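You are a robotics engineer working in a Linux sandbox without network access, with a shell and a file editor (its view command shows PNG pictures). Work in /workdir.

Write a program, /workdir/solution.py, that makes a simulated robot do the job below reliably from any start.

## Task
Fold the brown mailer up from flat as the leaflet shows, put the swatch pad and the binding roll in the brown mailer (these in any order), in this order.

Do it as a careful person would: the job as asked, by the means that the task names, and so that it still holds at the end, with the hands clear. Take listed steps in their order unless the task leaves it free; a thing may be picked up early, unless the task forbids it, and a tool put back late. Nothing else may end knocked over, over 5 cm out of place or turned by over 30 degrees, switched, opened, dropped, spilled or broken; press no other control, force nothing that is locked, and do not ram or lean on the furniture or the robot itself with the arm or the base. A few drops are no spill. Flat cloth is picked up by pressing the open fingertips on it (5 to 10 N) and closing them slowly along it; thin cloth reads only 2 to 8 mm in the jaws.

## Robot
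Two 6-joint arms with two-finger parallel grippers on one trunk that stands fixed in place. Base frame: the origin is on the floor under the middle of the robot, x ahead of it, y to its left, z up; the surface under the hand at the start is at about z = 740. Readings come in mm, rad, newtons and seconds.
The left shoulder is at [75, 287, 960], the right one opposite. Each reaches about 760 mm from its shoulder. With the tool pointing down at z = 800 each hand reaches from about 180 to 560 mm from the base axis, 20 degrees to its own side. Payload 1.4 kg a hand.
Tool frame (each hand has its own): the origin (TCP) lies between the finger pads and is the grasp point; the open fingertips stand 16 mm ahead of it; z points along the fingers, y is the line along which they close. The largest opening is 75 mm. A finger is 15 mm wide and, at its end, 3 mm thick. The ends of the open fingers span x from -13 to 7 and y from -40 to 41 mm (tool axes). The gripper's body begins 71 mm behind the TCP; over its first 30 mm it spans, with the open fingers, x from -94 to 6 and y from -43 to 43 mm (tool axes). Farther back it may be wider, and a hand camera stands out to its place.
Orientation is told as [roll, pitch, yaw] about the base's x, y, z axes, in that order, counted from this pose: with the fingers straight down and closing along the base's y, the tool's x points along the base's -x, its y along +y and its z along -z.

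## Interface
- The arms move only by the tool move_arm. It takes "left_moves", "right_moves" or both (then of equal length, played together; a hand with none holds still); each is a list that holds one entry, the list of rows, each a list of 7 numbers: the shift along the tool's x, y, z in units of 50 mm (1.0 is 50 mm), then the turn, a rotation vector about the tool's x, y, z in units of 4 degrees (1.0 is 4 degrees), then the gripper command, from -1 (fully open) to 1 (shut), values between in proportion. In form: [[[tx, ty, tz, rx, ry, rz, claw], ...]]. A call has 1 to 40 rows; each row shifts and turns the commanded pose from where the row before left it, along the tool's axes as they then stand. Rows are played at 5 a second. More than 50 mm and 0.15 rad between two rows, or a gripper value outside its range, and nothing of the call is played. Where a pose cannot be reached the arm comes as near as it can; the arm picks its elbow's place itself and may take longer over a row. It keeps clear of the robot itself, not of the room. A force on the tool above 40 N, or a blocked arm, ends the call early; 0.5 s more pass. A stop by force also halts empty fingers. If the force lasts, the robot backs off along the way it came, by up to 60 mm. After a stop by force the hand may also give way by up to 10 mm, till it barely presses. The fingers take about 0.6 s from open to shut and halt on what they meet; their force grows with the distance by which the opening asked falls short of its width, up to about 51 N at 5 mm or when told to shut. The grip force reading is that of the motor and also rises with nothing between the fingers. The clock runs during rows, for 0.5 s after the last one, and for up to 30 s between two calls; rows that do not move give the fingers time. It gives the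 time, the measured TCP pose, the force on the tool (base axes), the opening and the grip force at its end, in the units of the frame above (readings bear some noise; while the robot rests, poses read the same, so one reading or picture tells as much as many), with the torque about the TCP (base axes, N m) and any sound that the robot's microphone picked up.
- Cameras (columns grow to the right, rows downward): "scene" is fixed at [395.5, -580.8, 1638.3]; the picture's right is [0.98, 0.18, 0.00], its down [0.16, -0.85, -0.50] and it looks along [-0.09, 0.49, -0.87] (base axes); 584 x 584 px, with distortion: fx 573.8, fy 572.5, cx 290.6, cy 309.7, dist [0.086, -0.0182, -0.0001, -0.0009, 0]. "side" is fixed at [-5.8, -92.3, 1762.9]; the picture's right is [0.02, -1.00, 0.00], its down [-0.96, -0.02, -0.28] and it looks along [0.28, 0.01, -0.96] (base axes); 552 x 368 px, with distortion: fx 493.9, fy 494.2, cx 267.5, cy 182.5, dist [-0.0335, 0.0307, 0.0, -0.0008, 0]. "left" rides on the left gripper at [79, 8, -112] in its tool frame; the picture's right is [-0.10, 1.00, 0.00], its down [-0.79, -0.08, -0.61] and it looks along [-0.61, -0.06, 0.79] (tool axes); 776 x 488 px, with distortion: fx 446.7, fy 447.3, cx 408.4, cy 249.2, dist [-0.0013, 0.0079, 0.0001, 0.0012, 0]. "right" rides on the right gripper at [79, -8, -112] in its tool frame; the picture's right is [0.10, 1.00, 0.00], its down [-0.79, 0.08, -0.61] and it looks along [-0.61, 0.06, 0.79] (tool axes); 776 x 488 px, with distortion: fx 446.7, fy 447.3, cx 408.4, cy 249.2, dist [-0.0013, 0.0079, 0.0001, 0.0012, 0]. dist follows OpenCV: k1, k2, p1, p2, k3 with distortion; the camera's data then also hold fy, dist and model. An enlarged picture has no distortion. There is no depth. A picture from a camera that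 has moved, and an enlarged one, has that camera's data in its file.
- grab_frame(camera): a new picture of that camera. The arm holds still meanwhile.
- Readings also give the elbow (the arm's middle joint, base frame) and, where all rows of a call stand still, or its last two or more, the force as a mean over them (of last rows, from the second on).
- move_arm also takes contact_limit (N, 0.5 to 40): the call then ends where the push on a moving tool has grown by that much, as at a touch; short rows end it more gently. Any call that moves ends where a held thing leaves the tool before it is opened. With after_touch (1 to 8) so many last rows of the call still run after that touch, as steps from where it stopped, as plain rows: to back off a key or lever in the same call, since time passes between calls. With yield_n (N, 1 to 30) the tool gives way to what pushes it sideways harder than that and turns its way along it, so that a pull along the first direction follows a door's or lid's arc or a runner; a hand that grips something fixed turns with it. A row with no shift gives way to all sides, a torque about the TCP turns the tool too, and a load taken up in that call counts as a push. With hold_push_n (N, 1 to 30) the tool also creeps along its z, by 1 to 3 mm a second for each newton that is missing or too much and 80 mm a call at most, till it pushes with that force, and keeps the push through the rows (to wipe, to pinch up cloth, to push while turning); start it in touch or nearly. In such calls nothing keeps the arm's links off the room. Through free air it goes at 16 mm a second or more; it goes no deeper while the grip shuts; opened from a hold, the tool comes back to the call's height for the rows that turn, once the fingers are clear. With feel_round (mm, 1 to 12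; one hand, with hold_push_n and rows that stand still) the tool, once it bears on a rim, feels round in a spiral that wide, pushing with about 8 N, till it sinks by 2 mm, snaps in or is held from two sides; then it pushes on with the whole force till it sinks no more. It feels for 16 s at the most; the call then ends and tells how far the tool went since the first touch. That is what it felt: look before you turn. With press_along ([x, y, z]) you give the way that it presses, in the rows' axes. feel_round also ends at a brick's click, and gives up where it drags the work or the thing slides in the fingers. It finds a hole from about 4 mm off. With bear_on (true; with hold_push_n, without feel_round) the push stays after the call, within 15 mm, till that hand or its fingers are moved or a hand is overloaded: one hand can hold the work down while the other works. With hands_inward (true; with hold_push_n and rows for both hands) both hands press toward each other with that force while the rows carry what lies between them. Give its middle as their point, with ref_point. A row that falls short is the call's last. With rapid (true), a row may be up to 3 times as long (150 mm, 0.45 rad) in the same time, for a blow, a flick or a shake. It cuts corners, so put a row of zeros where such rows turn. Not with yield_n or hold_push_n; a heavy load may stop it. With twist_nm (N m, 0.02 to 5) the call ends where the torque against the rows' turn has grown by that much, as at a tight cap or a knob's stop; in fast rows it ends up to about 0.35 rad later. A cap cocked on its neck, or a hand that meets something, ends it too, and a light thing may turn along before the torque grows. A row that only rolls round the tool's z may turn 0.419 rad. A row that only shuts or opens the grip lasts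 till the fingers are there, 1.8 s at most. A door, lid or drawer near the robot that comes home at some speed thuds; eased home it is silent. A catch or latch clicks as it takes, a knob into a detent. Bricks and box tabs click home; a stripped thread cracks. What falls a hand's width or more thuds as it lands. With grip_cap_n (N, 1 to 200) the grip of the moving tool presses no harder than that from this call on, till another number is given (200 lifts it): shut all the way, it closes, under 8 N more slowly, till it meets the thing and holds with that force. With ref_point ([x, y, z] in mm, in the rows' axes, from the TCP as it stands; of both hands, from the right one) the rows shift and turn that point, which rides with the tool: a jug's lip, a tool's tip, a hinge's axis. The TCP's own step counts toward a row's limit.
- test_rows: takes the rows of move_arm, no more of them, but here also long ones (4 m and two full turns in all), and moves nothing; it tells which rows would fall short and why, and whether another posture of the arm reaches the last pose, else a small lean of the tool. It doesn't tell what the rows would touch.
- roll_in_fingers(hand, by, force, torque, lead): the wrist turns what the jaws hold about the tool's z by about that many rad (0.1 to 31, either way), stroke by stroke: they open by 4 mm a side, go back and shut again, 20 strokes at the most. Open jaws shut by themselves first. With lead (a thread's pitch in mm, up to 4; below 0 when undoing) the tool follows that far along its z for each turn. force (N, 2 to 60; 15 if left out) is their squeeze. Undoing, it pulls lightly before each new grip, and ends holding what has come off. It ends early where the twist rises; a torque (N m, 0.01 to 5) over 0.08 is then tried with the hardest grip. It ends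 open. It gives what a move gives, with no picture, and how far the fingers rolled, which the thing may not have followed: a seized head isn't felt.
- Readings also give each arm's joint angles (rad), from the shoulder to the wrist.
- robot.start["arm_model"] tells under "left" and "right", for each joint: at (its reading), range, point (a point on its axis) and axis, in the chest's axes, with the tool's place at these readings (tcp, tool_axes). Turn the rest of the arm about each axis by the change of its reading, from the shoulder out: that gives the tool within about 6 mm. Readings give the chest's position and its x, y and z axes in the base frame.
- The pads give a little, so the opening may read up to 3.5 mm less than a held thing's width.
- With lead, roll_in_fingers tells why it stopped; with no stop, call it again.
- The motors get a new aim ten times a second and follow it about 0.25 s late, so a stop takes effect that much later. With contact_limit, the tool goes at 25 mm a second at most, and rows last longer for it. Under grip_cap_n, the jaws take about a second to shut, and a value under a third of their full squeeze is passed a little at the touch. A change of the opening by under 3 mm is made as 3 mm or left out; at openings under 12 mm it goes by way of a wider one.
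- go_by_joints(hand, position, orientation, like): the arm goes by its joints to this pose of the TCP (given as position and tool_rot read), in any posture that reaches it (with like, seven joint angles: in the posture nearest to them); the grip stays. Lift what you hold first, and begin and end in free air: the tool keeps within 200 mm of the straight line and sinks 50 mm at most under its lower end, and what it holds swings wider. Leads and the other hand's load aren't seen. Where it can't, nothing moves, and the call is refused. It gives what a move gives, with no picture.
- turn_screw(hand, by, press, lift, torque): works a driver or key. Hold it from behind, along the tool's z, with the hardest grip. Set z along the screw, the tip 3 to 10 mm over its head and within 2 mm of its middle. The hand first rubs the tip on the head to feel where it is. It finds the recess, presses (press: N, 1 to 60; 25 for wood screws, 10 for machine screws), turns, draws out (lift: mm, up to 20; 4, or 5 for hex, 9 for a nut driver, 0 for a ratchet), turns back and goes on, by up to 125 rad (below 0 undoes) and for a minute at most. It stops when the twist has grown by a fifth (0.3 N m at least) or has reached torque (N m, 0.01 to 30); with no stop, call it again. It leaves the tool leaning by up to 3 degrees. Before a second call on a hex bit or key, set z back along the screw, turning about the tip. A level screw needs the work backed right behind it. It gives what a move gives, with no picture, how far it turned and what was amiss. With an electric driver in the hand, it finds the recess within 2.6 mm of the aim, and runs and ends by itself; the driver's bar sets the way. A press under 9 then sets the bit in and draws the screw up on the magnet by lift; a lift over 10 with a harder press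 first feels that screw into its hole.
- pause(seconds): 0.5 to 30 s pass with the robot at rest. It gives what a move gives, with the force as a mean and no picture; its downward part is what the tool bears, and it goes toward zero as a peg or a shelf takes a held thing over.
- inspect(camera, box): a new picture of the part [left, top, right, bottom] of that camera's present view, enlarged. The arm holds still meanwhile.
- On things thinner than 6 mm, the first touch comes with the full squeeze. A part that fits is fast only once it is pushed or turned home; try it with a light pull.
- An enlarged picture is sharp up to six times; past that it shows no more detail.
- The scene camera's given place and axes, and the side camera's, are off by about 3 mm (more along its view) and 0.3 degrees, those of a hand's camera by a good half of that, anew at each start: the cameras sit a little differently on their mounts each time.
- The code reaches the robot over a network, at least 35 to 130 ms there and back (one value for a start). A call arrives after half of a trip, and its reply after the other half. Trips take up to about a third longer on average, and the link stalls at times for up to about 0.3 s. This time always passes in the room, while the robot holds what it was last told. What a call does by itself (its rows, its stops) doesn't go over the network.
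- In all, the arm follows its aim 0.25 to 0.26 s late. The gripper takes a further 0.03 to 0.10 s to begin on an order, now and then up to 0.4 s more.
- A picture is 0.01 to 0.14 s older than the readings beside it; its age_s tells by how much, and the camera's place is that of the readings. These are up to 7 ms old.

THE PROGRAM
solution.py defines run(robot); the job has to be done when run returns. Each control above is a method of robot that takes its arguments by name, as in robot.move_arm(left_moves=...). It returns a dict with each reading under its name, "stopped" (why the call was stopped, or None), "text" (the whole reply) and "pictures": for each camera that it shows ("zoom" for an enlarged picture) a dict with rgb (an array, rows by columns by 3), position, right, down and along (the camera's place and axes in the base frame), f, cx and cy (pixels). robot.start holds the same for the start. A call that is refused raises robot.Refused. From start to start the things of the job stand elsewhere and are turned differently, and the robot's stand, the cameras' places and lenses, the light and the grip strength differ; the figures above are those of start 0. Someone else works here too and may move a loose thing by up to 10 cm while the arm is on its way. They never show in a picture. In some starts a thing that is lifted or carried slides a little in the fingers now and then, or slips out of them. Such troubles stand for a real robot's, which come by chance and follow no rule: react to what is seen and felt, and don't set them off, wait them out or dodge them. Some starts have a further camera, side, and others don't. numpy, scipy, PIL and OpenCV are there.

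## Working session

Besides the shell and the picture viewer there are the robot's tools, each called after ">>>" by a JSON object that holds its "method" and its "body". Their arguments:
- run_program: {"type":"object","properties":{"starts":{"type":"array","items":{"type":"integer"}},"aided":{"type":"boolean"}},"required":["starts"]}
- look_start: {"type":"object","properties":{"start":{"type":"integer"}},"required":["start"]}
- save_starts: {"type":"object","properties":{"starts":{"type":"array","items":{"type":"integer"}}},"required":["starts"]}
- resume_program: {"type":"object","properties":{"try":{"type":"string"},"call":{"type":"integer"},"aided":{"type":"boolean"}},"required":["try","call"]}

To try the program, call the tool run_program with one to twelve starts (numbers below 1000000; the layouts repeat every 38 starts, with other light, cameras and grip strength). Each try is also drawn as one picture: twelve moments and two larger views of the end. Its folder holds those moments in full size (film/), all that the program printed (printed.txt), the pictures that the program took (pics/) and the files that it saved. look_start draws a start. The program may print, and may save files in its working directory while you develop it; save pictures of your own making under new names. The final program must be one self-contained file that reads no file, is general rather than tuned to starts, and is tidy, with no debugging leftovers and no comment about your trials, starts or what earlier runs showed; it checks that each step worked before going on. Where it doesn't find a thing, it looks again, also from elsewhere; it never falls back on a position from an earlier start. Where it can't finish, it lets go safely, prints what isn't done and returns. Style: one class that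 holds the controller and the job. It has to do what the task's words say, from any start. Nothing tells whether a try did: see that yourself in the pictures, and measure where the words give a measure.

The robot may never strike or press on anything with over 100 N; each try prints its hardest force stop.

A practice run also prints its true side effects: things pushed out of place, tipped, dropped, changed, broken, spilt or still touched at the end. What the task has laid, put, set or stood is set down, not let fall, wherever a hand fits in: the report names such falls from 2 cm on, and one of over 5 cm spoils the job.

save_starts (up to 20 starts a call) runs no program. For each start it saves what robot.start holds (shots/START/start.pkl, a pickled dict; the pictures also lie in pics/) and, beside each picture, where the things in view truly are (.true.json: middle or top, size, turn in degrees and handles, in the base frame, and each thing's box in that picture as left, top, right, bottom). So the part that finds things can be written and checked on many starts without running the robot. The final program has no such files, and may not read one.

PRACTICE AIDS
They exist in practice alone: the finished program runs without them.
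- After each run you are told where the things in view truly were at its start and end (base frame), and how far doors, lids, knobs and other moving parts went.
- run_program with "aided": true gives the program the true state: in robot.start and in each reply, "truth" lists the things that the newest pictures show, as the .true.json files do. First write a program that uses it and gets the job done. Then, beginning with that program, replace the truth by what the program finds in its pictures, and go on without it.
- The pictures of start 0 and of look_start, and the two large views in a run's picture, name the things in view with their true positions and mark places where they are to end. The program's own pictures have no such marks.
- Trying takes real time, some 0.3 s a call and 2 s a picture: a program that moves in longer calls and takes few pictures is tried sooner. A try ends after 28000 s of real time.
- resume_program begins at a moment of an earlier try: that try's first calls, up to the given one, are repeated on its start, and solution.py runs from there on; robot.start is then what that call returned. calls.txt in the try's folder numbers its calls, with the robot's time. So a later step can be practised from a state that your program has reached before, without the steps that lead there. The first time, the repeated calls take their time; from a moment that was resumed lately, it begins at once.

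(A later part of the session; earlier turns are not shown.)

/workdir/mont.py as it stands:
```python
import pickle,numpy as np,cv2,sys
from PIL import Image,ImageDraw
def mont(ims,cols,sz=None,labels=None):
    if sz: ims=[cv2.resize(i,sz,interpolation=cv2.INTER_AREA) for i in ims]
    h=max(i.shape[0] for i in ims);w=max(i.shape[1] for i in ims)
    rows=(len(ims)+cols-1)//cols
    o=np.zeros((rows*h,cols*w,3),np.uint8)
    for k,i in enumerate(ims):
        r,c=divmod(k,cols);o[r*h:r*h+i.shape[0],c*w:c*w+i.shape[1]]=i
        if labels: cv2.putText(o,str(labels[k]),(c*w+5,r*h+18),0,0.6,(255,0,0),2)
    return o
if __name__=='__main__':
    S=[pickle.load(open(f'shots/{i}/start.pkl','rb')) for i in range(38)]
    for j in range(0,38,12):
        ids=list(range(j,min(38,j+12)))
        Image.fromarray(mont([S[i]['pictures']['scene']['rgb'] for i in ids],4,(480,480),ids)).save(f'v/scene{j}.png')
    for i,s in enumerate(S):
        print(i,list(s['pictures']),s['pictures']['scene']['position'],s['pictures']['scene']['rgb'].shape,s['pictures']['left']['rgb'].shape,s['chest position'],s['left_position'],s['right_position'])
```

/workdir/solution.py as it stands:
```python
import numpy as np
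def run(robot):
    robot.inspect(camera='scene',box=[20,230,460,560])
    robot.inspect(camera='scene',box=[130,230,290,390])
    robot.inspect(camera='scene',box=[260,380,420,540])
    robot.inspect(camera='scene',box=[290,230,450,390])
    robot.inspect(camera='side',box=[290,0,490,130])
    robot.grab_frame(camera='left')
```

View /workdir/v/a.png

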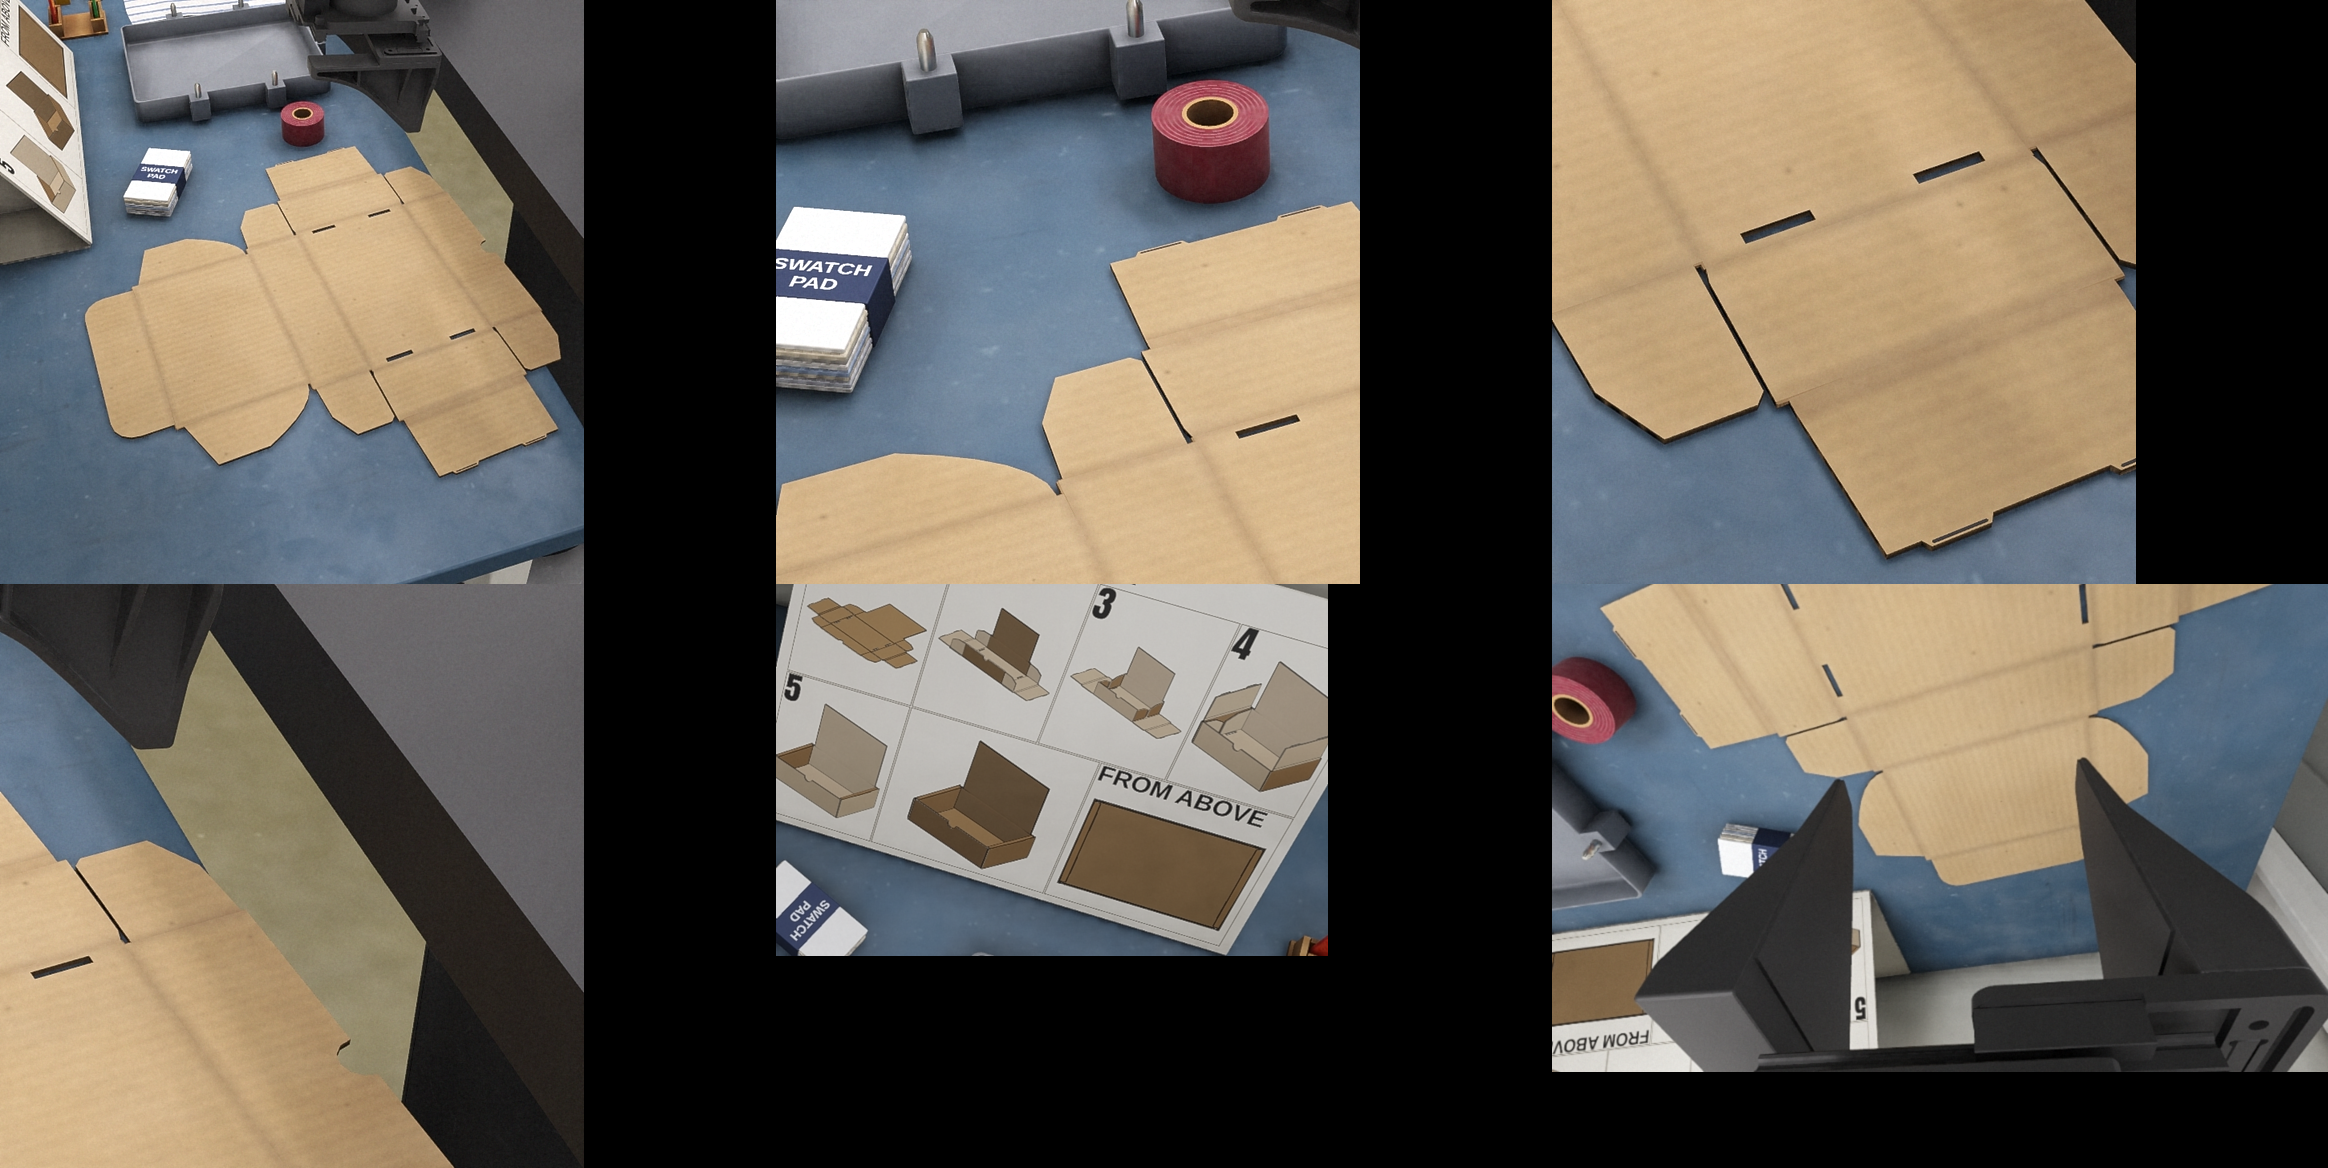

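```bash
cd /workdir; cat > lib.py <<'E'
import numpy as np, cv2, pickle
from scipy.spatial.transform import Rotation as Rot
np.set_printoptions(precision=1,suppress=True,linewidth=200)
R0=np.diag([-1.,1.,-1.])
def rpy2R(r): return Rot.from_euler('xyz',r).as_matrix()@R0
def R2rpy(R): return Rot.from_matrix(R@R0).as_euler('xyz')
def rv(v): return Rot.from_rotvec(v).as_matrix()
def Rx(d): return rv([np.radians(d),0,0])
def Ry(d): return rv([0,np.radians(d),0])
def Rz(d): return rv([0,0,np.radians(d)])
def logR(R): return Rot.from_matrix(R).as_rotvec()
A=lambda *a: np.array(a,float)
class Kin:
    def __init__(s,m,chest=(0,0,960.)):
        idx=[0,1,3,4,5,6]
        s.at=np.array(m['at'])[idx]; s.rng=np.array(m['range'])[idx]
        s.pt=np.array(m['point'])[idx]+chest; s.ax=np.array(m['axis'])[idx]
        s.ax/=np.linalg.norm(s.ax,axis=1)[:,None]
        s.tcp=np.array(m['tcp'])+chest
        u,_,vt=np.linalg.svd(np.array(m['tool_axes']).T); s.R=u@vt
        s.K=[np.array([[0,-a[2],a[1]],[a[2],0,-a[0]],[-a[1],a[0],0]]) for a in s.ax]
        s.K2=[k@k for k in s.K]
    def fk(s,q,full=False):
        R=np.eye(3);t=np.zeros(3);P=[];W=[]
        for i in range(6):
            P.append(R@s.pt[i]+t);W.append(R@s.ax[i])
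            d=q[i]-s.at[i]
            r=np.eye(3)+np.sin(d)*s.K[i]+(1-np.cos(d))*s.K2[i]
            t=t+R@(s.pt[i]-r@s.pt[i]);R=R@r
        p=R@s.tcp+t;Rt=R@s.R
        if full: return p,Rt,np.array(P),np.array(W)
        return p,Rt
    def jac(s,q):
        p,R,P,W=s.fk(q,True)
        return p,R,np.vstack([np.cross(W,p-P).T,W.T])
    def ik(s,p,R,q=None,it=40):
        q=(s.at if q is None else q).copy()
        for _ in range(it):
            pp,RR,J=s.jac(q)
            e=np.r_[p-pp,200*cv2.Rodrigues(R@RR.T)[0].ravel()];J[3:]*=200
            if np.linalg.norm(e)<0.05:break
            d=np.linalg.solve(J.T@J+30*np.eye(6),J.T@e)
            q=np.clip(q+d*min(1,0.5/np.abs(d).max()),s.rng[:,0],s.rng[:,1])
        return q,np.linalg.norm(e)
    def margin(s,q): return np.minimum(q-s.rng[:,0],s.rng[:,1]-q).min()
SH={'brown mailer front wall':'F','brown mailer back wall':'B','brown mailer lid':'lid'}
for sd in ['left','right']:
    for n,k in [('outer wall','O'),('wall top','T'),('inner wall','I'),('front ear','fe'),('back ear','be'),('lid wing','w')]:
        SH[f'brown mailer {sd} {n}']=sd[0].upper()+k
class Bot:
    def __init__(s,robot):
        s.r=robot;s.last=robot.start
        s.p={h:np.array(s.last[h+'_position'],float) for h in ('left','right')}
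        s.R={h:rpy2R(s.last[h+'_tool_rot']) for h in ('left','right')}
        s.g={h:s.last[h+'_grip_width'] for h in ('left','right')}
        s.T={};s.log=[];s.upd(s.last)
    def upd(s,r):
        for t in r.get('truth',[]) or []: s.T[t['name']]=t
        if 'left_position' in r: s.last=r
        return r
    def pos(s,h): return np.array(s.last[h+'_position'])
    def rot(s,h): return rpy2R(s.last[h+'_tool_rot'])
    def q(s,h): return np.array(s.last[h+'_joint angles'])[[0,1,3,4,5,6]]
    def F(s,h): return np.array(s.last[h+'_wrist_force'])
    def frame(s):
        t=s.T['brown mailer'];return np.array([t['centre'][0],t['centre'][1],740.]),Rz(t['yaw']+90)
    def angles(s,r=None):
        r=r or s.last
        o=[]
        for t in r.get('truth',[]):
            if t['name']=='brown mailer': o.insert(0,f"M{t['centre']} y{t['yaw']} t{t['tilt']}".replace('.0',''))
            elif 'now' in t: o.append(f"{SH.get(t['name'],t['name'])}={t['now']:.0f}")
        return ' '.join(o)
    def path(s,way,v=20,w=0.12):
        """way: list of dict hand->(p,R,g) ; returns list of dict of poses per row"""
        cur={h:(s.p[h],s.R[h],s.g[h]) for h in ('left','right')};out=[]
        for wp in way:
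            n=wp.get('n',1);tg={}
            for h in ('left','right'):
                t=wp.get(h) or (None,None,None)
                tg[h]=tuple(cur[h][i] if t[i] is None else t[i] for i in range(3))
                n=max(n,int(np.ceil(np.linalg.norm(tg[h][0]-cur[h][0])/wp.get('v',v)-1e-6)),int(np.ceil(np.linalg.norm(logR(cur[h][1].T@tg[h][1]))/w-1e-6)))
            for k in range(1,n+1):
                f=k/n
                out.append({h:(cur[h][0]+(tg[h][0]-cur[h][0])*f,cur[h][1]@rv(logR(cur[h][1].T@tg[h][1])*f),cur[h][2]+(tg[h][2]-cur[h][2])*f) for h in cur})
            cur=tg
        return out
    def go(s,way,v=20,w=0.12,**kw):
        if isinstance(way,dict): way=[way]
        hands=[h for h in ('left','right') if any(h in x for x in way)]
        rows=s.path(way,v,w)
        for i in range(0,len(rows),40):
            a={}
            for h in hands:
                L=[]
                for x in rows[i:i+40]:
                    p,R,g=x[h]
                    L.append([float(c) for c in np.r_[s.R[h].T@(p-s.p[h])/50,np.degrees(logR(s.R[h].T@R))/4,np.clip(1-2*g/75,-1,1)]])
                    s.p[h],s.R[h],s.g[h]=p,R,g
                a[h+'_moves']=[L]
            r=s.upd(s.r.move_arm(**a,**kw))
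            if r['stopped']:
                print('STOPPED',r['stopped'])
                for h in hands: s.p[h],s.R[h]=s.pos(h),s.rot(h)
                break
            for k in r:
                if 'short' in k: print(k,r[k])
        return r
    def rep(s,tag,hands=('left','right')):
        o=f"[{s.last['clock']:.0f}] {tag}: "
        for h in hands: o+=f"{h[0]} p{s.pos(h)} e{s.pos(h)-s.p[h]} r{np.degrees(logR(s.rot(h)@s.R[h].T))} F{s.F(h)} g{s.last[h+'_grip_width']} | "
        print(o+s.angles())
    def pic(s,cam,box=None):
        r=s.r.grab_frame(camera=cam) if box is None else s.r.inspect(camera=cam,box=[int(b) for b in box])
        s.upd(r)
        p=r['pictures'][cam if box is None else 'zoom']
        s.log.append(dict(cam=cam,pic=p,last={k:v for k,v in s.last.items() if k not in('pictures','text')},truth=r.get('truth')))
        return p
    def zoom(s,cam,pt,size=300):
        c=s.r.start['pictures'].get(cam) or s.cams[cam]
        u=proj(c,np.array([pt]))[0];d=(pt-c['position'])@c['along'];hw=size/2*c['f']/d
        H,W=c['rgb'].shape[:2];hh=hw*H/W
        u=np.clip(u,[hw,hh],[W-hw,H-hh])
        return s.pic(cam,[u[0]-hw,u[1]-hh,u[0]+hw,u[1]+hh])
    def save(s): pickle.dump(s.log,open('log.pkl','wb'))
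def camR(c): return np.array([c['right'],c['down'],c['along']])
def proj(c,P):
    X=(np.asarray(P,float)-c['position'])@camR(c).T
    x,y=X[...,0]/X[...,2],X[...,1]/X[...,2]
    if 'dist' in c:
        k1,k2,p1,p2,k3=c['dist'];r2=x*x+y*y;f=1+k1*r2+k2*r2**2+k3*r2**3
        x,y=x*f+2*p1*x*y+p2*(r2+2*x*x),y*f+p1*(r2+2*y*y)+2*p2*x*y
    return np.stack([c['f']*x+c['cx'],c.get('fy',c['f'])*y+c['cy']],-1)
E
cat > e.py <<'E'
def run(robot):
    b=Bot(robot);b.rep('start')
    b.go({'left':(A(300,420,1000),None,0)},v=30);b.rep('aside')
    b.pic('scene',[20,230,460,560])
    b.go({'left':(None,None,None),'n':3});b.rep('zero')
    b.go({'left':(None,None,None),'n':3});b.rep('zero')
    for p in [(300,130,1000),(300,130,900),(300,130,800),(300,130,790),(300,130,800),(310,130,800),(320,130,800),(310,130,800),(300,130,800),(300,140,800),(300,150,800),(300,140,800)]:
        b.go({'left':(A(*p),None,0)});b.rep(str(p),['left'])
        if p[2]>850: b.pic('left')
    print(b.last['text'])
    for R,g in [(Rz(-15),0),(Rz(75),0),(Rz(75),75),(Rz(-15),75),(Rz(-15)@Rx(40),75)]:
        b.go({'left':(A(380,250,900),R@R0,g),'n':4});b.rep('show',['left'])
        b.zoom('scene',A(400,250,960),300)
        b.pic('left')
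    b.save()
E
cat > mk.sh <<'E'
#!/bin/bash
cat "$@" > /workdir/solution.py
E
chmod +x mk.sh; ./mk.sh lib.py e.py
```

```text
(no output)
```

>>> {"method": "run_program", "body": {"starts": [6], "aided": true}}

```text
start 6: the program ran to its end; ended at 32 s after 33 calls; force stops 0; side effects: none; picture: runs/005_start6/film.png
truly, at the start (base frame, mm): brown mailer middle [307.0, 126.0, 741.0], turned -84.0 degrees; swatch pad middle [514.0, -92.0, 752.0], turned 66.0 degrees; brown mailer inside top [311.0, 126.0, 743.0], turned -84.0 degrees; binding roll middle [327.0, -151.0, 756.0], turned 13.0 degrees; brown mailer front wall middle [214.0, 116.0, 741.0], turned to 0.0 degrees (shut 90.0, open 0.0); brown mailer back wall middle [399.0, 136.0, 741.0], turned to -0.0 degrees (shut 90.0, open 0.0); tray middle [389.0, -335.0, 767.0], turned -90.0 degrees; brown mailer left outer wall middle [292.0, 257.0, 741.0], turned to 0.0 degrees (shut 90.0, open 0.0); green tag middle [555.0, -520.0, 780.0], turned -90.0 degrees; brown mailer right outer wall middle [321.0, -6.0, 741.0], turned to 0.0 degrees (shut 90.0, open 0.0); cloth middle [380.0, -679.0, 741.0], its own corners [[245.0, -492.0, 741.0], [246.0, -852.0, 742.0], [506.0, -861.0, 741.0], [505.0, -501.0, 741.0]], 100% lying open; brown mailer left front ear middle [201.0, 243.0, 741.0], turned to -0.0 degrees (shut 90.0, open 0.0); brown mailer left back ear middle [384.0, 263.0, 741.0], turned to 0.0 degrees (shut 90.0, open 0.0); brown mailer left wall top middle [289.0, 290.0, 741.0], turned to 0.0 degrees (shut 90.0, open 0.0); brown mailer right front ear middle [229.0, -12.0, 741.0], turned to -0.0 degrees (shut 90.0, open 0.0); brown mailer right back ear middle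 [412.0, 8.0, 741.0], turned to 0.0 degrees (shut 90.0, open 0.0)
truly, at the end (base frame, mm): brown mailer middle [307.0, 126.0, 741.0], turned -84.0 degrees; swatch pad middle [514.0, -92.0, 752.0], turned 66.0 degrees; brown mailer inside top [311.0, 126.0, 743.0], turned -84.0 degrees; binding roll middle [327.0, -151.0, 756.0], turned 13.0 degrees; brown mailer left back ear middle [384.0, 263.0, 741.0], turned to 0.0 degrees (shut 90.0, open 0.0); brown mailer left outer wall middle [292.0, 257.0, 741.0], turned to 0.0 degrees (shut 90.0, open 0.0); brown mailer left lid wing middle [479.0, 259.0, 741.0], turned to 0.0 degrees (shut 90.0, open 0.0); brown mailer left wall top middle [289.0, 290.0, 741.0], turned to 0.0 degrees (shut 90.0, open 0.0); brown mailer back wall middle [399.0, 136.0, 741.0], turned to -0.0 degrees (shut 90.0, open 0.0); brown mailer left inner wall middle [285.0, 321.0, 741.0], turned to 0.0 degrees (shut 90.0, open 0.0); brown mailer lid middle [490.0, 146.0, 741.0], turned to -0.0 degrees (shut 90.0, open 0.0); brown mailer left front ear middle [201.0, 243.0, 741.0], turned to -0.0 degrees (shut 90.0, open 0.0); tray middle [389.0, -335.0, 767.0], turned -90.0 degrees; brown mailer front wall middle [214.0, 116.0, 741.0], turned to 0.0 degrees (shut 90.0, open 0.0); brown mailer tuck flap middle [577.0, 155.0, 741.0], turned to -0.0 degrees (shut 90.0, open 0.0); green tag middle [555.0, -520.0, 780.0], turned -90.0 degrees
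truly, parts that move: brown mailer front wall turns from 90 (shut) to 0 (open) degrees: 0 at the start, 0 to 0 on the way, 0 at the end; brown mailer back wall turns from 90 (shut) to 0 (open) degrees: -0 at the start, -0 to -0 on the way, -0 at the end; brown mailer left outer wall turns from 90 (shut) to 0 (open) degrees: 0 at the start, 0 to 0 on the way, 0 at the end; brown mailer right outer wall turns from 90 (shut) to 0 (open) degrees: 0 at the start, 0 to 0 on the way, 0 at the end; brown mailer left front ear turns from 90 (shut) to 0 (open) degrees: -0 at the start, -0 to -0 on the way, -0 at the end; brown mailer left back ear turns from 90 (shut) to 0 (open) degrees: 0 at the start, 0 to 0 on the way, 0 at the end; brown mailer left wall top turns from 90 (shut) to 0 (open) degrees: 0 at the start, 0 to 0 on the way, 0 at the end; brown mailer right front ear turns from 90 (shut) to 0 (open) degrees: -0 at the start, -0 to -0 on the way, -0 at the end
.3 799.6] e[-0.2  0.3 -0.4] r[-0.3  0.2  0. ] F[ 2.9 -1.3 -1.5] g0.0 | M[307, 126, 741] y-84 t0 F=0 B=-0 RO=0 LO=0 Rfe=-0 Lfe=-0 Rbe=0 Lbe=0 RT=0 LT=0 lid=-0 RI=0
[17] (300, 140, 800): l p[299.6 138.7 799.7] e[-0.4 -1.3 -0.3] r[-0.2  0.2  0.2] F[ 1.1 -0.9 -0.8] g0.0 | M[307, 126, 741] y-84 t0 F=0 B=-0 LO=0 RO=0 Lfe=-0 Lbe=0 LT=0 Rfe=-0 Rbe=0 RT=0 LI=0 lid=-0
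[18] (300, 150, 800): l p[299.2 148.9 799.4] e[-0.8 -1.1 -0.6] r[-0.2  0.2  0.2] F[ 1.1  0.  -0.9] g0.0 | M[307, 126, 741] y-84 t0 F=0 B=-0 LO=0 Lfe=-0 Lbe=0 LT=0 RO=0 Rfe=-0 Rbe=0 LI=0 RT=0 lid=-0
[18] (300, 140, 800): l p[300.3 139.8 800.4] e[ 0.3 -0.2  0.4] r[-0.4 -0.1 -0. ] F[-1.8  1.8 -0.7] g0.0 | M[307, 126, 741] y-84 t0 F=0 B=-0 LO=0 RO=0 Lfe=-0 Lbe=0 LT=0 Rfe=-0 Rbe=0 RT=0 LI=0 lid=-0
clock: 18.5
left_position: [300.3, 139.8, 800.4]
left_tool_rot: [-0.002, -0.002, -0.002]
left_wrist_force: [-1.8, 1.8, -0.7]
left_moment: [-0.03, 0.0, 0.01]
left_grip_width: 0.0
left_finger_force: 41.9
left_joint angles: [0.513, 0.431, 0.0, 2.063, 0.646, 1.571, 0.511]
left_elbow: [173.2, 236.0, 1200.1]
right_position: [344.0, -503.6, 951.4]
right_tool_rot: [-0.009, -0.002, -0.002]
right_wrist_force: [-0.5, 0.1, 0.4]
right_moment: [0.02, -0.04, 0.01]
right_grip_width: 75.0
right_finger_force: 0.1
right_joint angles: [-0.552, 0.44, 0.0, 1.398, 1.297, 1.578, -0.55]
right_elbow: [173.1, -370.1, 1199.0]
left joints allow a turn about the tool's z of: [2.618, -1.571]
chest position: [0.2, 0.1, 960.0]
chest axes: [[1.0, 0.0, 0.0], [0.0, 1.0, 0.0], [0.0, 0.0, 1.0]]
[21] show: l p[379.5 250.2 900.4] e[-0.5  0.2  0.4] r[ 0.1 -0.2  0.3] F[-1.9 -0.7 -0.8] g0.0 | M[307, 126, 741] y-84 t0 Lbe=0 LO=0 Lw=0 LT=0 B=-0 LI=0 lid=-0 Lfe=-0 F=0 brown mailer tuck flap=-0
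[25] show: l p[379.2 251.2 900.4] e[-0.8  1.2  0.4] r[-0.1 -0.1 -0.1] F[ 2.7 -0.7  0.4] g0.0 | M[307, 126, 741] y-84 t0 Lbe=0 LO=0 LT=0 Lw=0 B=-0 LI=0 lid=-0 Lfe=-0 F=0 brown mailer tuck flap=-0
[27] show: l p[379.5 251.1 900.1] e[-0.5  1.1  0.1] r[-0.  -0.   0.1] F[ 1.2 -0.4 -0.1] g75.0 | M[307, 126, 741] y-84 t0 Lbe=0 LO=0 LT=0 Lw=0 B=-0 LI=0 lid=-0 Lfe=-0 F=0 brown mailer tuck flap=-0
[30] show: l p[379.5 250.7 900.6] e[-0.5  0.7  0.6] r[-0.  -0.1  0.3] F[1.1 0.6 0.9] g75.0 | M[307, 126, 741] y-84 t0 Lbe=0 LO=0 Lw=0 LT=0 B=-0 LI=0 lid=-0 Lfe=-0 F=0 brown mailer tuck flap=-0
[32] show: l p[379.9 251.  900.8] e[-0.1  1.   0.8] r[-0.2 -0.2 -0.1] F[-1.2  1.   0.4] g75.0 | M[307, 126, 741] y-84 t0 Lbe=0 LO=0 Lw=0 LT=0 B=-0 LI=0 lid=-0 Lfe=-0 F=0 brown mailer tuck flap=-0
```

```bash
cd /workdir; d=$(ls -d runs/* | tail -1); ls $d $d/pics | tr '\n' ' '; cut -c1-260 $d/printed.txt
```

```text
runs/005_start6: calls.txt film film.png log.pkl pics printed.txt solution.py  runs/005_start6/pics: 000_left.json 000_left.png 000_right.json 000_right.png 000_scene.json 000_scene.png 000_side.json 000_side.png 002_zoom.json 002_zoom.png 007_left.json 007_left.png 009_left.json 009_left.png 023_zoom.json 023_zoom.png 024_left.json 024_left.png 026_zoom.json 026_zoom.png 027_left.json 027_left.png 030_zoom.json 030_zoom.png 031_left.json 031_left.png 033_zoom.json 033_zoom.png 034_left.json 034_left.png 037_zoom.json 037_zoom.png 038_left.json 038_left.png [0] start: l p[303.8 141.1 977.7] e[0. 0. 0.] r[0. 0. 0.] F[-0.4 -0.2 -0.1] g75.0 | r p[ 343.9 -503.5  951.4] e[0. 0. 0.] r[0. 0. 0.] F[-0.6  0.9  0. ] g75.0 | M[307, 126, 741] y-84 t0 F=0 B=-0 LO=0 RO=0 Lfe=-0 Lbe=0 LT=0 Rfe=-0 Rbe=0
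[3] aside: l p[300.2 420.3 999.8] e[ 0.2  0.3 -0.2] r[ 0.2 -0.1  0.3] F[-1.4 -2.1 -0.4] g0.0 | r p[ 344.  -503.5  951.4] e[0.1 0.  0. ] r[0. 0. 0.] F[-0.5 -0.2  0.1] g75.0 | M[307, 126, 741] y-84 t0 LI=0 LT=0 LO=0 Lbe=0 Lfe=-0 Lw=0
[4] zero: l p[300.2 420.7 999.9] e[ 0.2  0.7 -0.1] r[ 0.2 -0.1  0.3] F[-1.3 -0.8 -0.5] g0.0 | r p[ 344.  -503.6  951.4] e[ 0.1 -0.1  0. ] r[0. 0. 0.] F[ 0.5  0.1 -0.5] g75.0 | M[307, 126, 741] y-84 t0 LI=0 LT=0 LO=0 Lbe=0 Lfe=-0 Lw=0
[5] zero: l p[300.2 420.7 999.9] e[ 0.2  0.7 -0.1] r[ 0.2 -0.1  0.3] F[-0.9 -0.7 -0.4] g0.0 | r p[ 344.  -503.6  951.4] e[ 0.1 -0.1  0. ] r[0. 0. 0.] F[-0.1 -0.1 -0.2] g75.0 | M[307, 126, 741] y-84 t0 LI=0 LT=0 LO=0 Lbe=0 Lfe=-0 Lw=0
[8] (300, 130, 1000): l p[298.9 129.1 999.8] e[-1.1 -0.9 -0.2] r[-0.4  0.1 -0.1] F[-0.6  0.   1.5] g0.0 | M[307, 126, 741] y-84 t0 F=0 B=-0 RO=0 LO=0 Rfe=-0 Lfe=-0 Rbe=0 RT=0 Lbe=0
[10] (300, 130, 900): l p[299.  129.2 901.8] e[-1.  -0.8  1.8] r[-0.4  0.1 -0. ] F[-0.6  0.4  0. ] g0.0 | M[307, 126, 741] y-84 t0 F=0 B=-0 RO=0 LO=0 Rfe=-0 Lfe=-0 Rbe=0 RT=0 Lbe=0 LT=0 lid=-0 RI=0
[12] (300, 130, 800): l p[299.5 128.8 800.6] e[-0.5 -1.2  0.6] r[-0.3  0.1  0.1] F[-0.6 -0.5  1.4] g0.0 | M[307, 126, 741] y-84 t0 F=0 B=-0 RO=0 LO=0 Rfe=-0 Lfe=-0 Rbe=0 RT=0 Lbe=0 LT=0 lid=-0 RI=0
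[12] (300, 130, 790): l p[299.2 129.2 791.5] e[-0.8 -0.8  1.5] r[-0.3  0.1  0.1] F[ 0.2 -0.4  1.1] g0.0 | M[307, 126, 741] y-84 t0 F=0 B=-0 RO=0 LO=0 Rfe=-0 Lfe=-0 Rbe=0 RT=0 Lbe=0 LT=0 lid=-0 RI=0
[13] (300, 130, 800): l p[298.9 129.5 799.1] e[-1.1 -0.5 -0.9] r[-0.3  0.2  0.1] F[-2.2  1.4  0.4] g0.0 | M[307, 126, 741] y-84 t0 F=0 B=-0 RO=0 LO=0 Rfe=-0 Lfe=-0 Rbe=0 RT=0 Lbe=0 LT=0 lid=-0 RI=0
[14] (310, 130, 800): l p[309.3 129.2 800.6] e[-0.7 -0.8  0.6] r[-0.3 -0.1  0.2] F[-1.5  1.   1.1] g0.0 | M[307, 126, 741] y-84 t0 B=-0 F=0 RO=0 LO=0 Rbe=0 Rfe=-0 Lbe=0 RT=0 Lfe=-0 LT=0 lid=-0 RI=0
[15] (320, 130, 800): l p[319.3 129.8 800.1] e[-0.7 -0.2  0.1] r[-0.3 -0.1  0.2] F[-1.6  1.   1.2] g0.0 | M[307, 126, 741] y-84 t0 B=-0 F=0 RO=0 LO=0 Rbe=0 Lbe=0 RT=0 Rfe=-0 Lfe=-0 LT=0 lid=-0 RI=0
[16] (310, 130, 800): l p[309.7 130.2 800. ] e[-0.3  0.2  0. ] r[-0.2  0.2 -0.1] F[0.6 0.6 1.2] g0.0 | M[307, 126, 741] y-84 t0 B=-0 F=0 RO=0 LO=0 Rbe=0 Lbe=0 Rfe=-0 Lfe=-0 RT=0 LT=0 lid=-0 RI=0
[16] (300, 130, 800): l p[299.8 130.3 799.6] e[-0.2  0.3 -0.4] r[-0.3  0.2  0. ] F[ 2.9 -1.3 -1.5] g0.0 | M[307, 126, 741] y-84 t0 F=0 B=-0 RO=0 LO=0 Rfe=-0 Lfe=-0 Rbe=0 Lbe=0 RT=0 LT=0 lid=-0 RI=0
[17] (300, 140, 800): l p[299.6 138.7 799.7] e[-0.4 -1.3 -0.3] r[-0.2  0.2  0.2] F[ 1.1 -0.9 -0.8] g0.0 | M[307, 126, 741] y-84 t0 F=0 B=-0 LO=0 RO=0 Lfe=-0 Lbe=0 LT=0 Rfe=-0 Rbe=0 RT=0 LI=0 lid=-0
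[18] (300, 150, 800): l p[299.2 148.9 799.4] e[-0.8 -1.1 -0.6] r[-0.2  0.2  0.2] F[ 1.1  0.  -0.9] g0.0 | M[307, 126, 741] y-84 t0 F=0 B=-0 LO=0 Lfe=-0 Lbe=0 LT=0 RO=0 Rfe=-0 Rbe=0 LI=0 RT=0 lid=-0
[18] (300, 140, 800): l p[300.3 139.8 800.4] e[ 0.3 -0.2  0.4] r[-0.4 -0.1 -0. ] F[-1.8  1.8 -0.7] g0.0 | M[307, 126, 741] y-84 t0 F=0 B=-0 LO=0 RO=0 Lfe=-0 Lbe=0 LT=0 Rfe=-0 Rbe=0 RT=0 LI=0 lid=-0
clock: 18.5
left_position: [300.3, 139.8, 800.4]
left_tool_rot: [-0.002, -0.002, -0.002]
left_wrist_force: [-1.8, 1.8, -0.7]
left_moment: [-0.03, 0.0, 0.01]
left_grip_width: 0.0
left_finger_force: 41.9
left_joint angles: [0.513, 0.431, 0.0, 2.063, 0.646, 1.571, 0.511]
left_elbow: [173.2, 236.0, 1200.1]
right_position: [344.0, -503.6, 951.4]
right_tool_rot: [-0.009, -0.002, -0.002]
right_wrist_force: [-0.5, 0.1, 0.4]
right_moment: [0.02, -0.04, 0.01]
right_grip_width: 75.0
right_finger_force: 0.1
right_joint angles: [-0.552, 0.44, 0.0, 1.398, 1.297, 1.578, -0.55]
right_elbow: [173.1, -370.1, 1199.0]
left joints allow a turn about the tool's z of: [2.618, -1.571]
chest position: [0.2, 0.1, 960.0]
chest axes: [[1.0, 0.0, 0.0], [0.0, 1.0, 0.0], [0.0, 0.0, 1.0]]
[21] show: l p[379.5 250.2 900.4] e[-0.5  0.2  0.4] r[ 0.1 -0.2  0.3] F[-1.9 -0.7 -0.8] g0.0 | M[307, 126, 741] y-84 t0 Lbe=0 LO=0 Lw=0 LT=0 B=-0 LI=0 lid=-0 Lfe=-0 F=0 brown mailer tuck flap=-0
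[25] show: l p[379.2 251.2 900.4] e[-0.8  1.2  0.4] r[-0.1 -0.1 -0.1] F[ 2.7 -0.7  0.4] g0.0 | M[307, 126, 741] y-84 t0 Lbe=0 LO=0 LT=0 Lw=0 B=-0 LI=0 lid=-0 Lfe=-0 F=0 brown mailer tuck flap=-0
[27] show: l p[379.5 251.1 900.1] e[-0.5  1.1  0.1] r[-0.  -0.   0.1] F[ 1.2 -0.4 -0.1] g75.0 | M[307, 126, 741] y-84 t0 Lbe=0 LO=0 LT=0 Lw=0 B=-0 LI=0 lid=-0 Lfe=-0 F=0 brown mailer tuck flap=-0
[30] show: l p[379.5 250.7 900.6] e[-0.5  0.7  0.6] r[-0.  -0.1  0.3] F[1.1 0.6 0.9] g75.0 | M[307, 126, 741] y-84 t0 Lbe=0 LO=0 Lw=0 LT=0 B=-0 LI=0 lid=-0 Lfe=-0 F=0 brown mailer tuck flap=-0
[32] show: l p[379.9 251.  900.8] e[-0.1  1.   0.8] r[-0.2 -0.2 -0.1] F[-1.2  1.   0.4] g75.0 | M[307, 126, 741] y-84 t0 Lbe=0 LO=0 Lw=0 LT=0 B=-0 LI=0 lid=-0 Lfe=-0 F=0 brown mailer tuck flap=-0
```

```bash
cd /workdir; cat > sh.py <<'E'
import sys,glob,pickle
from mont import *
def last(): return sorted(glob.glob('runs/*'),key=lambda s:int(s.split('/')[1].split('_')[0]))[-1]
if __name__=='__main__':
    import argparse
    p=argparse.ArgumentParser();p.add_argument('-r',default=None);p.add_argument('-c',default='');p.add_argument('-i',default=':');p.add_argument('-n',type=int,default=4);p.add_argument('-w',type=int,default=400)
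    a=p.parse_args();d=glob.glob(f'runs/{int(a.r):03d}_*')[0] if a.r else last()
    L=pickle.load(open(d+'/log.pkl','rb'))
    ids=[i for i,x in enumerate(L) if not a.c or x['cam'] in a.c.split(',')]
    if ':' in a.i: ids=ids[slice(*[int(x) if x else None for x in a.i.split(':')])]
    else: ids=[int(x) for x in a.i.split(',')]
    ims=[L[i]['pic']['rgb'] for i in ids]
    ims=[cv2.resize(m,(a.w,int(a.w*m.shape[0]/m.shape[1])),interpolation=cv2.INTER_AREA) for m in ims]
    Image.fromarray(mont(ims,a.n,None,[f"{i} {L[i].get('tag','')}" for i in ids])).save('v/a.png');print(d,ids)
E
python3 sh.py -i 3,5,7,9,11 -n 3 -w 584
```

```text
runs/005_start6 [3, 5, 7, 9, 11]
```

View /workdir/v/a.png

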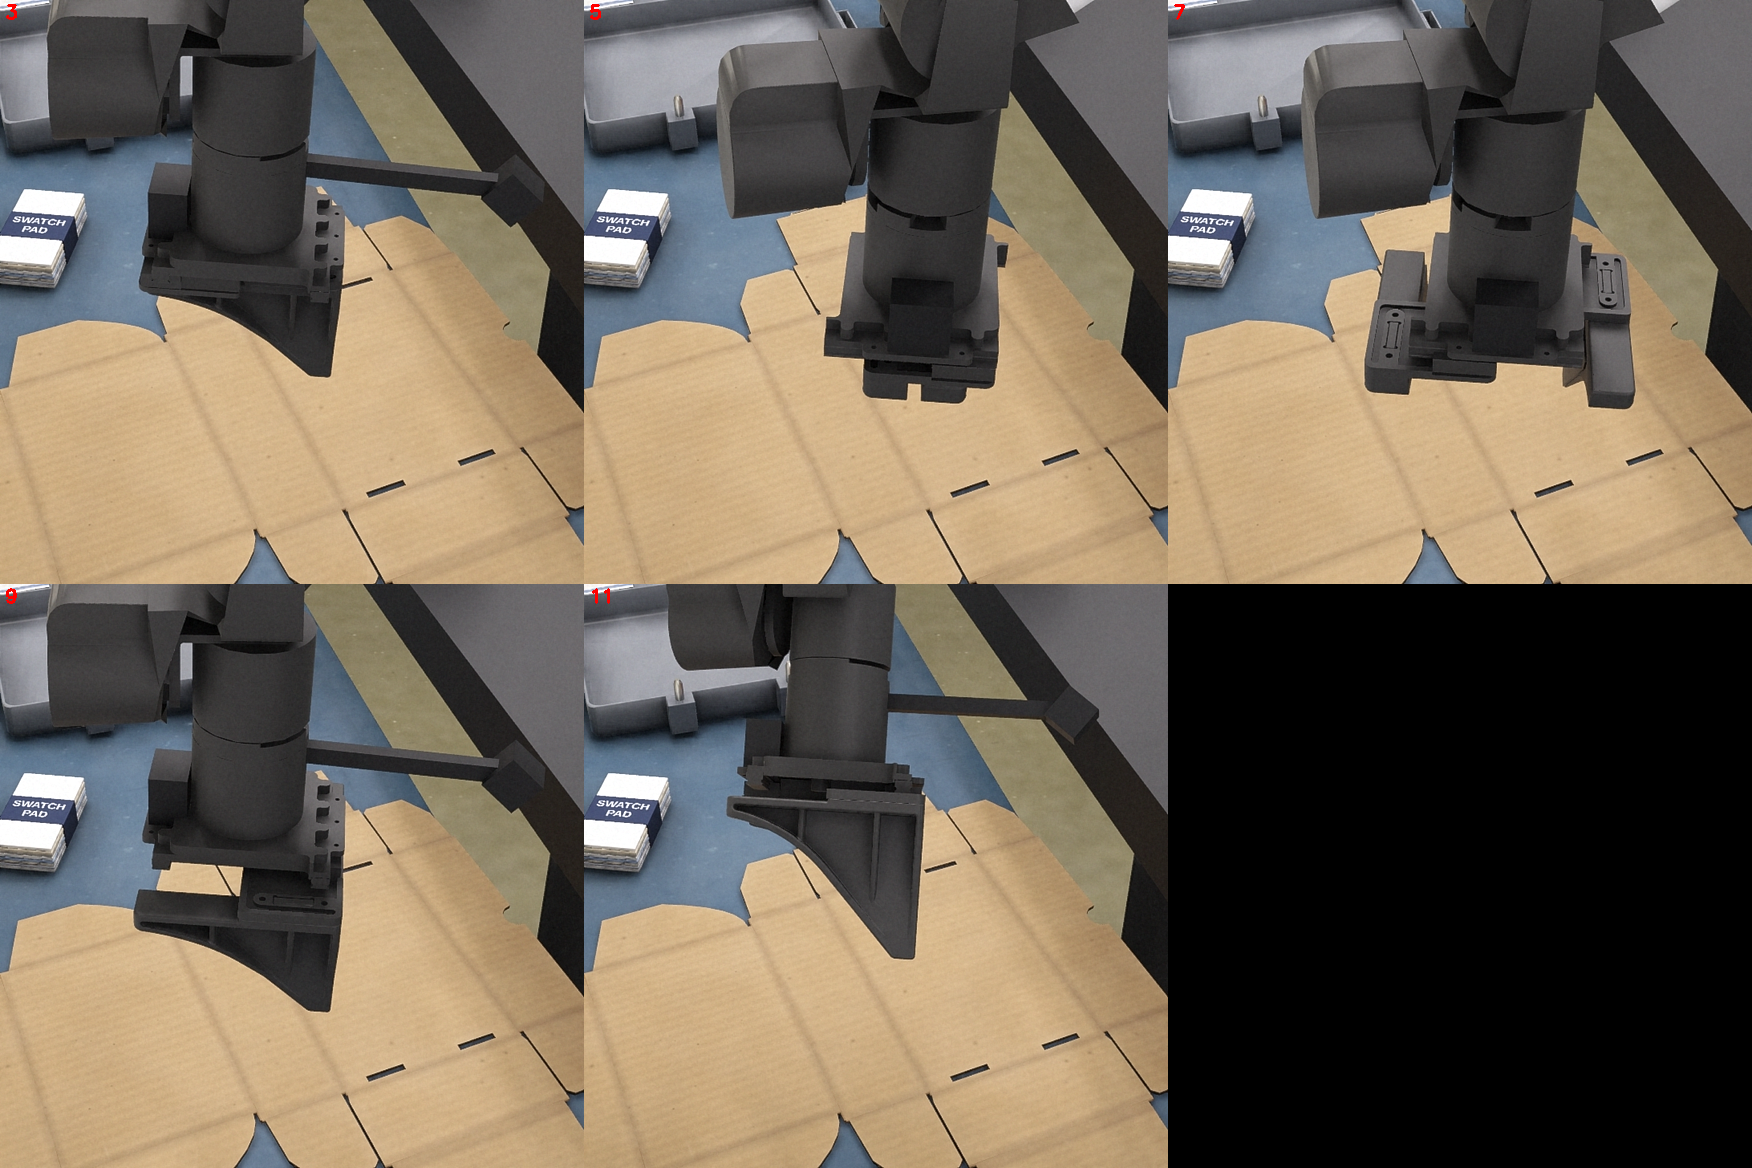

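```bash
cd /workdir; cat >> lib.py <<'E'
import builtins
def print(*a):
    with open('notes.txt','a') as f: builtins.print(*a,file=f)
E
sed -i "s/SH={'brown mailer front wall':'F',/SH={'brown mailer tuck flap':'tk','brown mailer front wall':'F',/" lib.py
cat > n.sh <<'E'
#!/bin/bash
d=$(ls -d /workdir/runs/* | sort -V | tail -1); [ -n "$1" ] && d=$(ls -d /workdir/runs/$1_*); echo $d; cut -c1-${W:-250} $d/notes.txt
E
chmod +x n.sh
cat > e.py <<'E'
def run(robot):
    b=Bot(robot)
    c=robot.start['pictures']['scene']
    P=A(400,250,900);d=P+A(0,-30,20)-c['position'];d/=np.linalg.norm(d)
    x=np.cross(A(0,0,1),d);x/=np.linalg.norm(x);x=-x if x[0]>0 else x
    z=np.cross(x,-d);R=np.array([x,-d,z]).T
    for RR,g in [(R,0),(R@Rz(90),75),(R@Rz(90),0)]:
        b.go({'left':(P,RR,g),'n':4});b.rep('show',['left'])
        b.zoom('scene',P-RR[:,2]*55-RR[:,0]*10,240)
    b.go({'left':(A(300,400,900),R0,0)})
    o,M=b.frame();W=lambda *p:o+M@A(*p)
    b.go([{'right':(A(330,-150,950),R0,0)},{'right':(W(0,-30,120),M@R0,0)},{'right':(W(0,-30,40),None,0)}],v=30)
    for z in [26,22,20,18,16,14,12,10,8]:
        b.go({'right':(W(0,-30,z),None,0)});b.rep(f'z{z}',['right'])
    R=M@Rx(-30)@R0
    def tip(p,R): return p-R@A(0,0,16)
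    b.go([{'left':(tip(W(0,240,60),R),R,0)},{'left':(tip(W(0,240,15),R),R,0)}])
    for z in [8,4,0,-3]:
        b.go({'left':(tip(W(0,240,z),R),None,0)});b.rep(f'z{z}',['left'])
    b.zoom('scene',W(0,200,20),250)
    for v,z in [(228,-3),(224,-3),(220,-3),(216,-3),(214,4),(210,10),(200,18),(180,30)]:
        b.go({'left':(tip(W(0,v,z),R),None,0)},v=5);b.rep(f'v{v} z{z}',['left'])
        if v in(220,214,200,180): b.zoom('scene',W(0,200,20),250)
    for v,z in [(150,45),(200,60),(130,45),(200,60),(110,45),(200,60),(90,45),(200,60),(70,40),(200,60)]:
        b.go({'left':(tip(W(0,v,z),R),None,0)},v=10);b.rep(f'v{v} z{z}',['left'])
        if v in (90,70):b.zoom('scene',W(0,130,40),350)
    b.upd(robot.pause(seconds=5));b.rep('wait',['left'])
    b.zoom('scene',W(0,130,40),350)
    b.save()
E
./mk.sh lib.py e.py
```

```text
(no output)
```

>>> {"method": "run_program", "body": {"starts": [6], "aided": true}}

```text
start 6: the program ran to its end; ended at 70 s after 49 calls; force stops 3, the hardest at 56 N; side effects: none; picture: runs/006_start6/film.png
truly, at the start (base frame, mm): brown mailer middle [307.0, 126.0, 741.0], turned -84.0 degrees; swatch pad middle [514.0, -92.0, 752.0], turned 66.0 degrees; brown mailer inside top [311.0, 126.0, 743.0], turned -84.0 degrees; binding roll middle [327.0, -151.0, 756.0], turned 13.0 degrees; brown mailer front wall middle [214.0, 116.0, 741.0], turned to 0.0 degrees (shut 90.0, open 0.0); brown mailer back wall middle [399.0, 136.0, 741.0], turned to -0.0 degrees (shut 90.0, open 0.0); tray middle [389.0, -335.0, 767.0], turned -90.0 degrees; brown mailer left outer wall middle [292.0, 257.0, 741.0], turned to 0.0 degrees (shut 90.0, open 0.0); green tag middle [555.0, -520.0, 780.0], turned -90.0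 degrees; brown mailer right outer wall middle [321.0, -6.0, 741.0], turned to 0.0 degrees (shut 90.0, open 0.0); cloth middle [380.0, -679.0, 741.0], its own corners [[245.0, -492.0, 741.0], [246.0, -852.0, 742.0], [506.0, -861.0, 741.0], [505.0, -501.0, 741.0]], 100% lying open; brown mailer left front ear middle [201.0, 243.0, 741.0], turned to -0.0 degrees (shut 90.0, open 0.0); brown mailer left back ear middle [384.0, 263.0, 741.0], turned to 0.0 degrees (shut 90.0, open 0.0); brown mailer left wall top middle [289.0, 290.0, 741.0], turned to 0.0 degrees (shut 90.0, open 0.0); brown mailer right front ear middle [229.0, -12.0, 741.0], turned to -0.0 degrees (shut 90.0, open 0.0); brown mailer right back ear middle [412.0, 8.0, 741.0], turned to 0.0 degrees (shut 90.0, open 0.0)
truly, at the end (base frame, mm): brown mailer middle [308.0, 116.0, 742.0], turned -83.0 degrees; swatch pad middle [514.0, -92.0, 752.0], turned 66.0 degrees; brown mailer inside top [312.0, 117.0, 743.0], turned -83.0 degrees; binding roll middle [327.0, -151.0, 756.0], turned 13.0 degrees; brown mailer left inner wall middle [284.0, 311.0, 742.0], turned to -0.0 degrees (shut 90.0, open 0.0); brown mailer left wall top middle [288.0, 280.0, 742.0], turned to -0.0 degrees (shut 90.0, open 0.0); brown mailer back wall middle [401.0, 128.0, 742.0], turned to -0.0 degrees (shut 90.0, open 0.0); brown mailer front wall middle [216.0, 104.0, 742.0], turned to 0.0 degrees (shut 90.0, open 0.0); brown mailer right outer wall middle [325.0, -15.0, 742.0], turned to -0.0 degrees (shut 90.0, open 0.0); brown mailer left outer wall middle [292.0, 248.0, 742.0], turned to 0.0 degrees (shut 90.0, open 0.0); brown mailer right back ear middle [415.0, 0.0, 742.0], turned to 0.0 degrees (shut 90.0, open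 0.0); brown mailer right wall top middle [329.0, -48.0, 742.0], turned to -0.0 degrees (shut 90.0, open 0.0); brown mailer right front ear middle [233.0, -23.0, 742.0], turned to 0.0 degrees (shut 90.0, open 0.0); brown mailer left front ear middle [201.0, 232.0, 742.0], turned to 0.0 degrees (shut 90.0, open 0.0); brown mailer left back ear middle [383.0, 255.0, 742.0], turned to 0.0 degrees (shut 90.0, open 0.0); brown mailer right inner wall middle [333.0, -79.0, 742.0], turned to -0.0 degrees (shut 90.0, open 0.0)
truly, parts that move: brown mailer front wall turns from 90 (shut) to 0 (open) degrees: 0 at the start, 0 to 0 on the way, 0 at the end; brown mailer back wall turns from 90 (shut) to 0 (open) degrees: -0 at the start, -0 to -0 on the way, -0 at the end; brown mailer left outer wall turns from 90 (shut) to 0 (open) degrees: 0 at the start, 0 to 0 on the way, 0 at the end; brown mailer right outer wall turns from 90 (shut) to 0 (open) degrees: 0 at the start, 0 to 0 on the way, -0 at the end; brown mailer left front ear turns from 90 (shut) to 0 (open) degrees: -0 at the start, -0 to -0 on the way, 0 at the end; brown mailer left back ear turns from 90 (shut) to 0 (open) degrees: 0 at the start, 0 to 0 on the way, 0 at the end; brown mailer left wall top turns from 90 (shut) to 0 (open) degrees: 0 at the start, 0 to 0 on the way, -0 at the end; brown mailer right front ear turns from 90 (shut) to 0 (open) degrees: -0 at the start, -0 to -0 on the way, 0 at the end
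```

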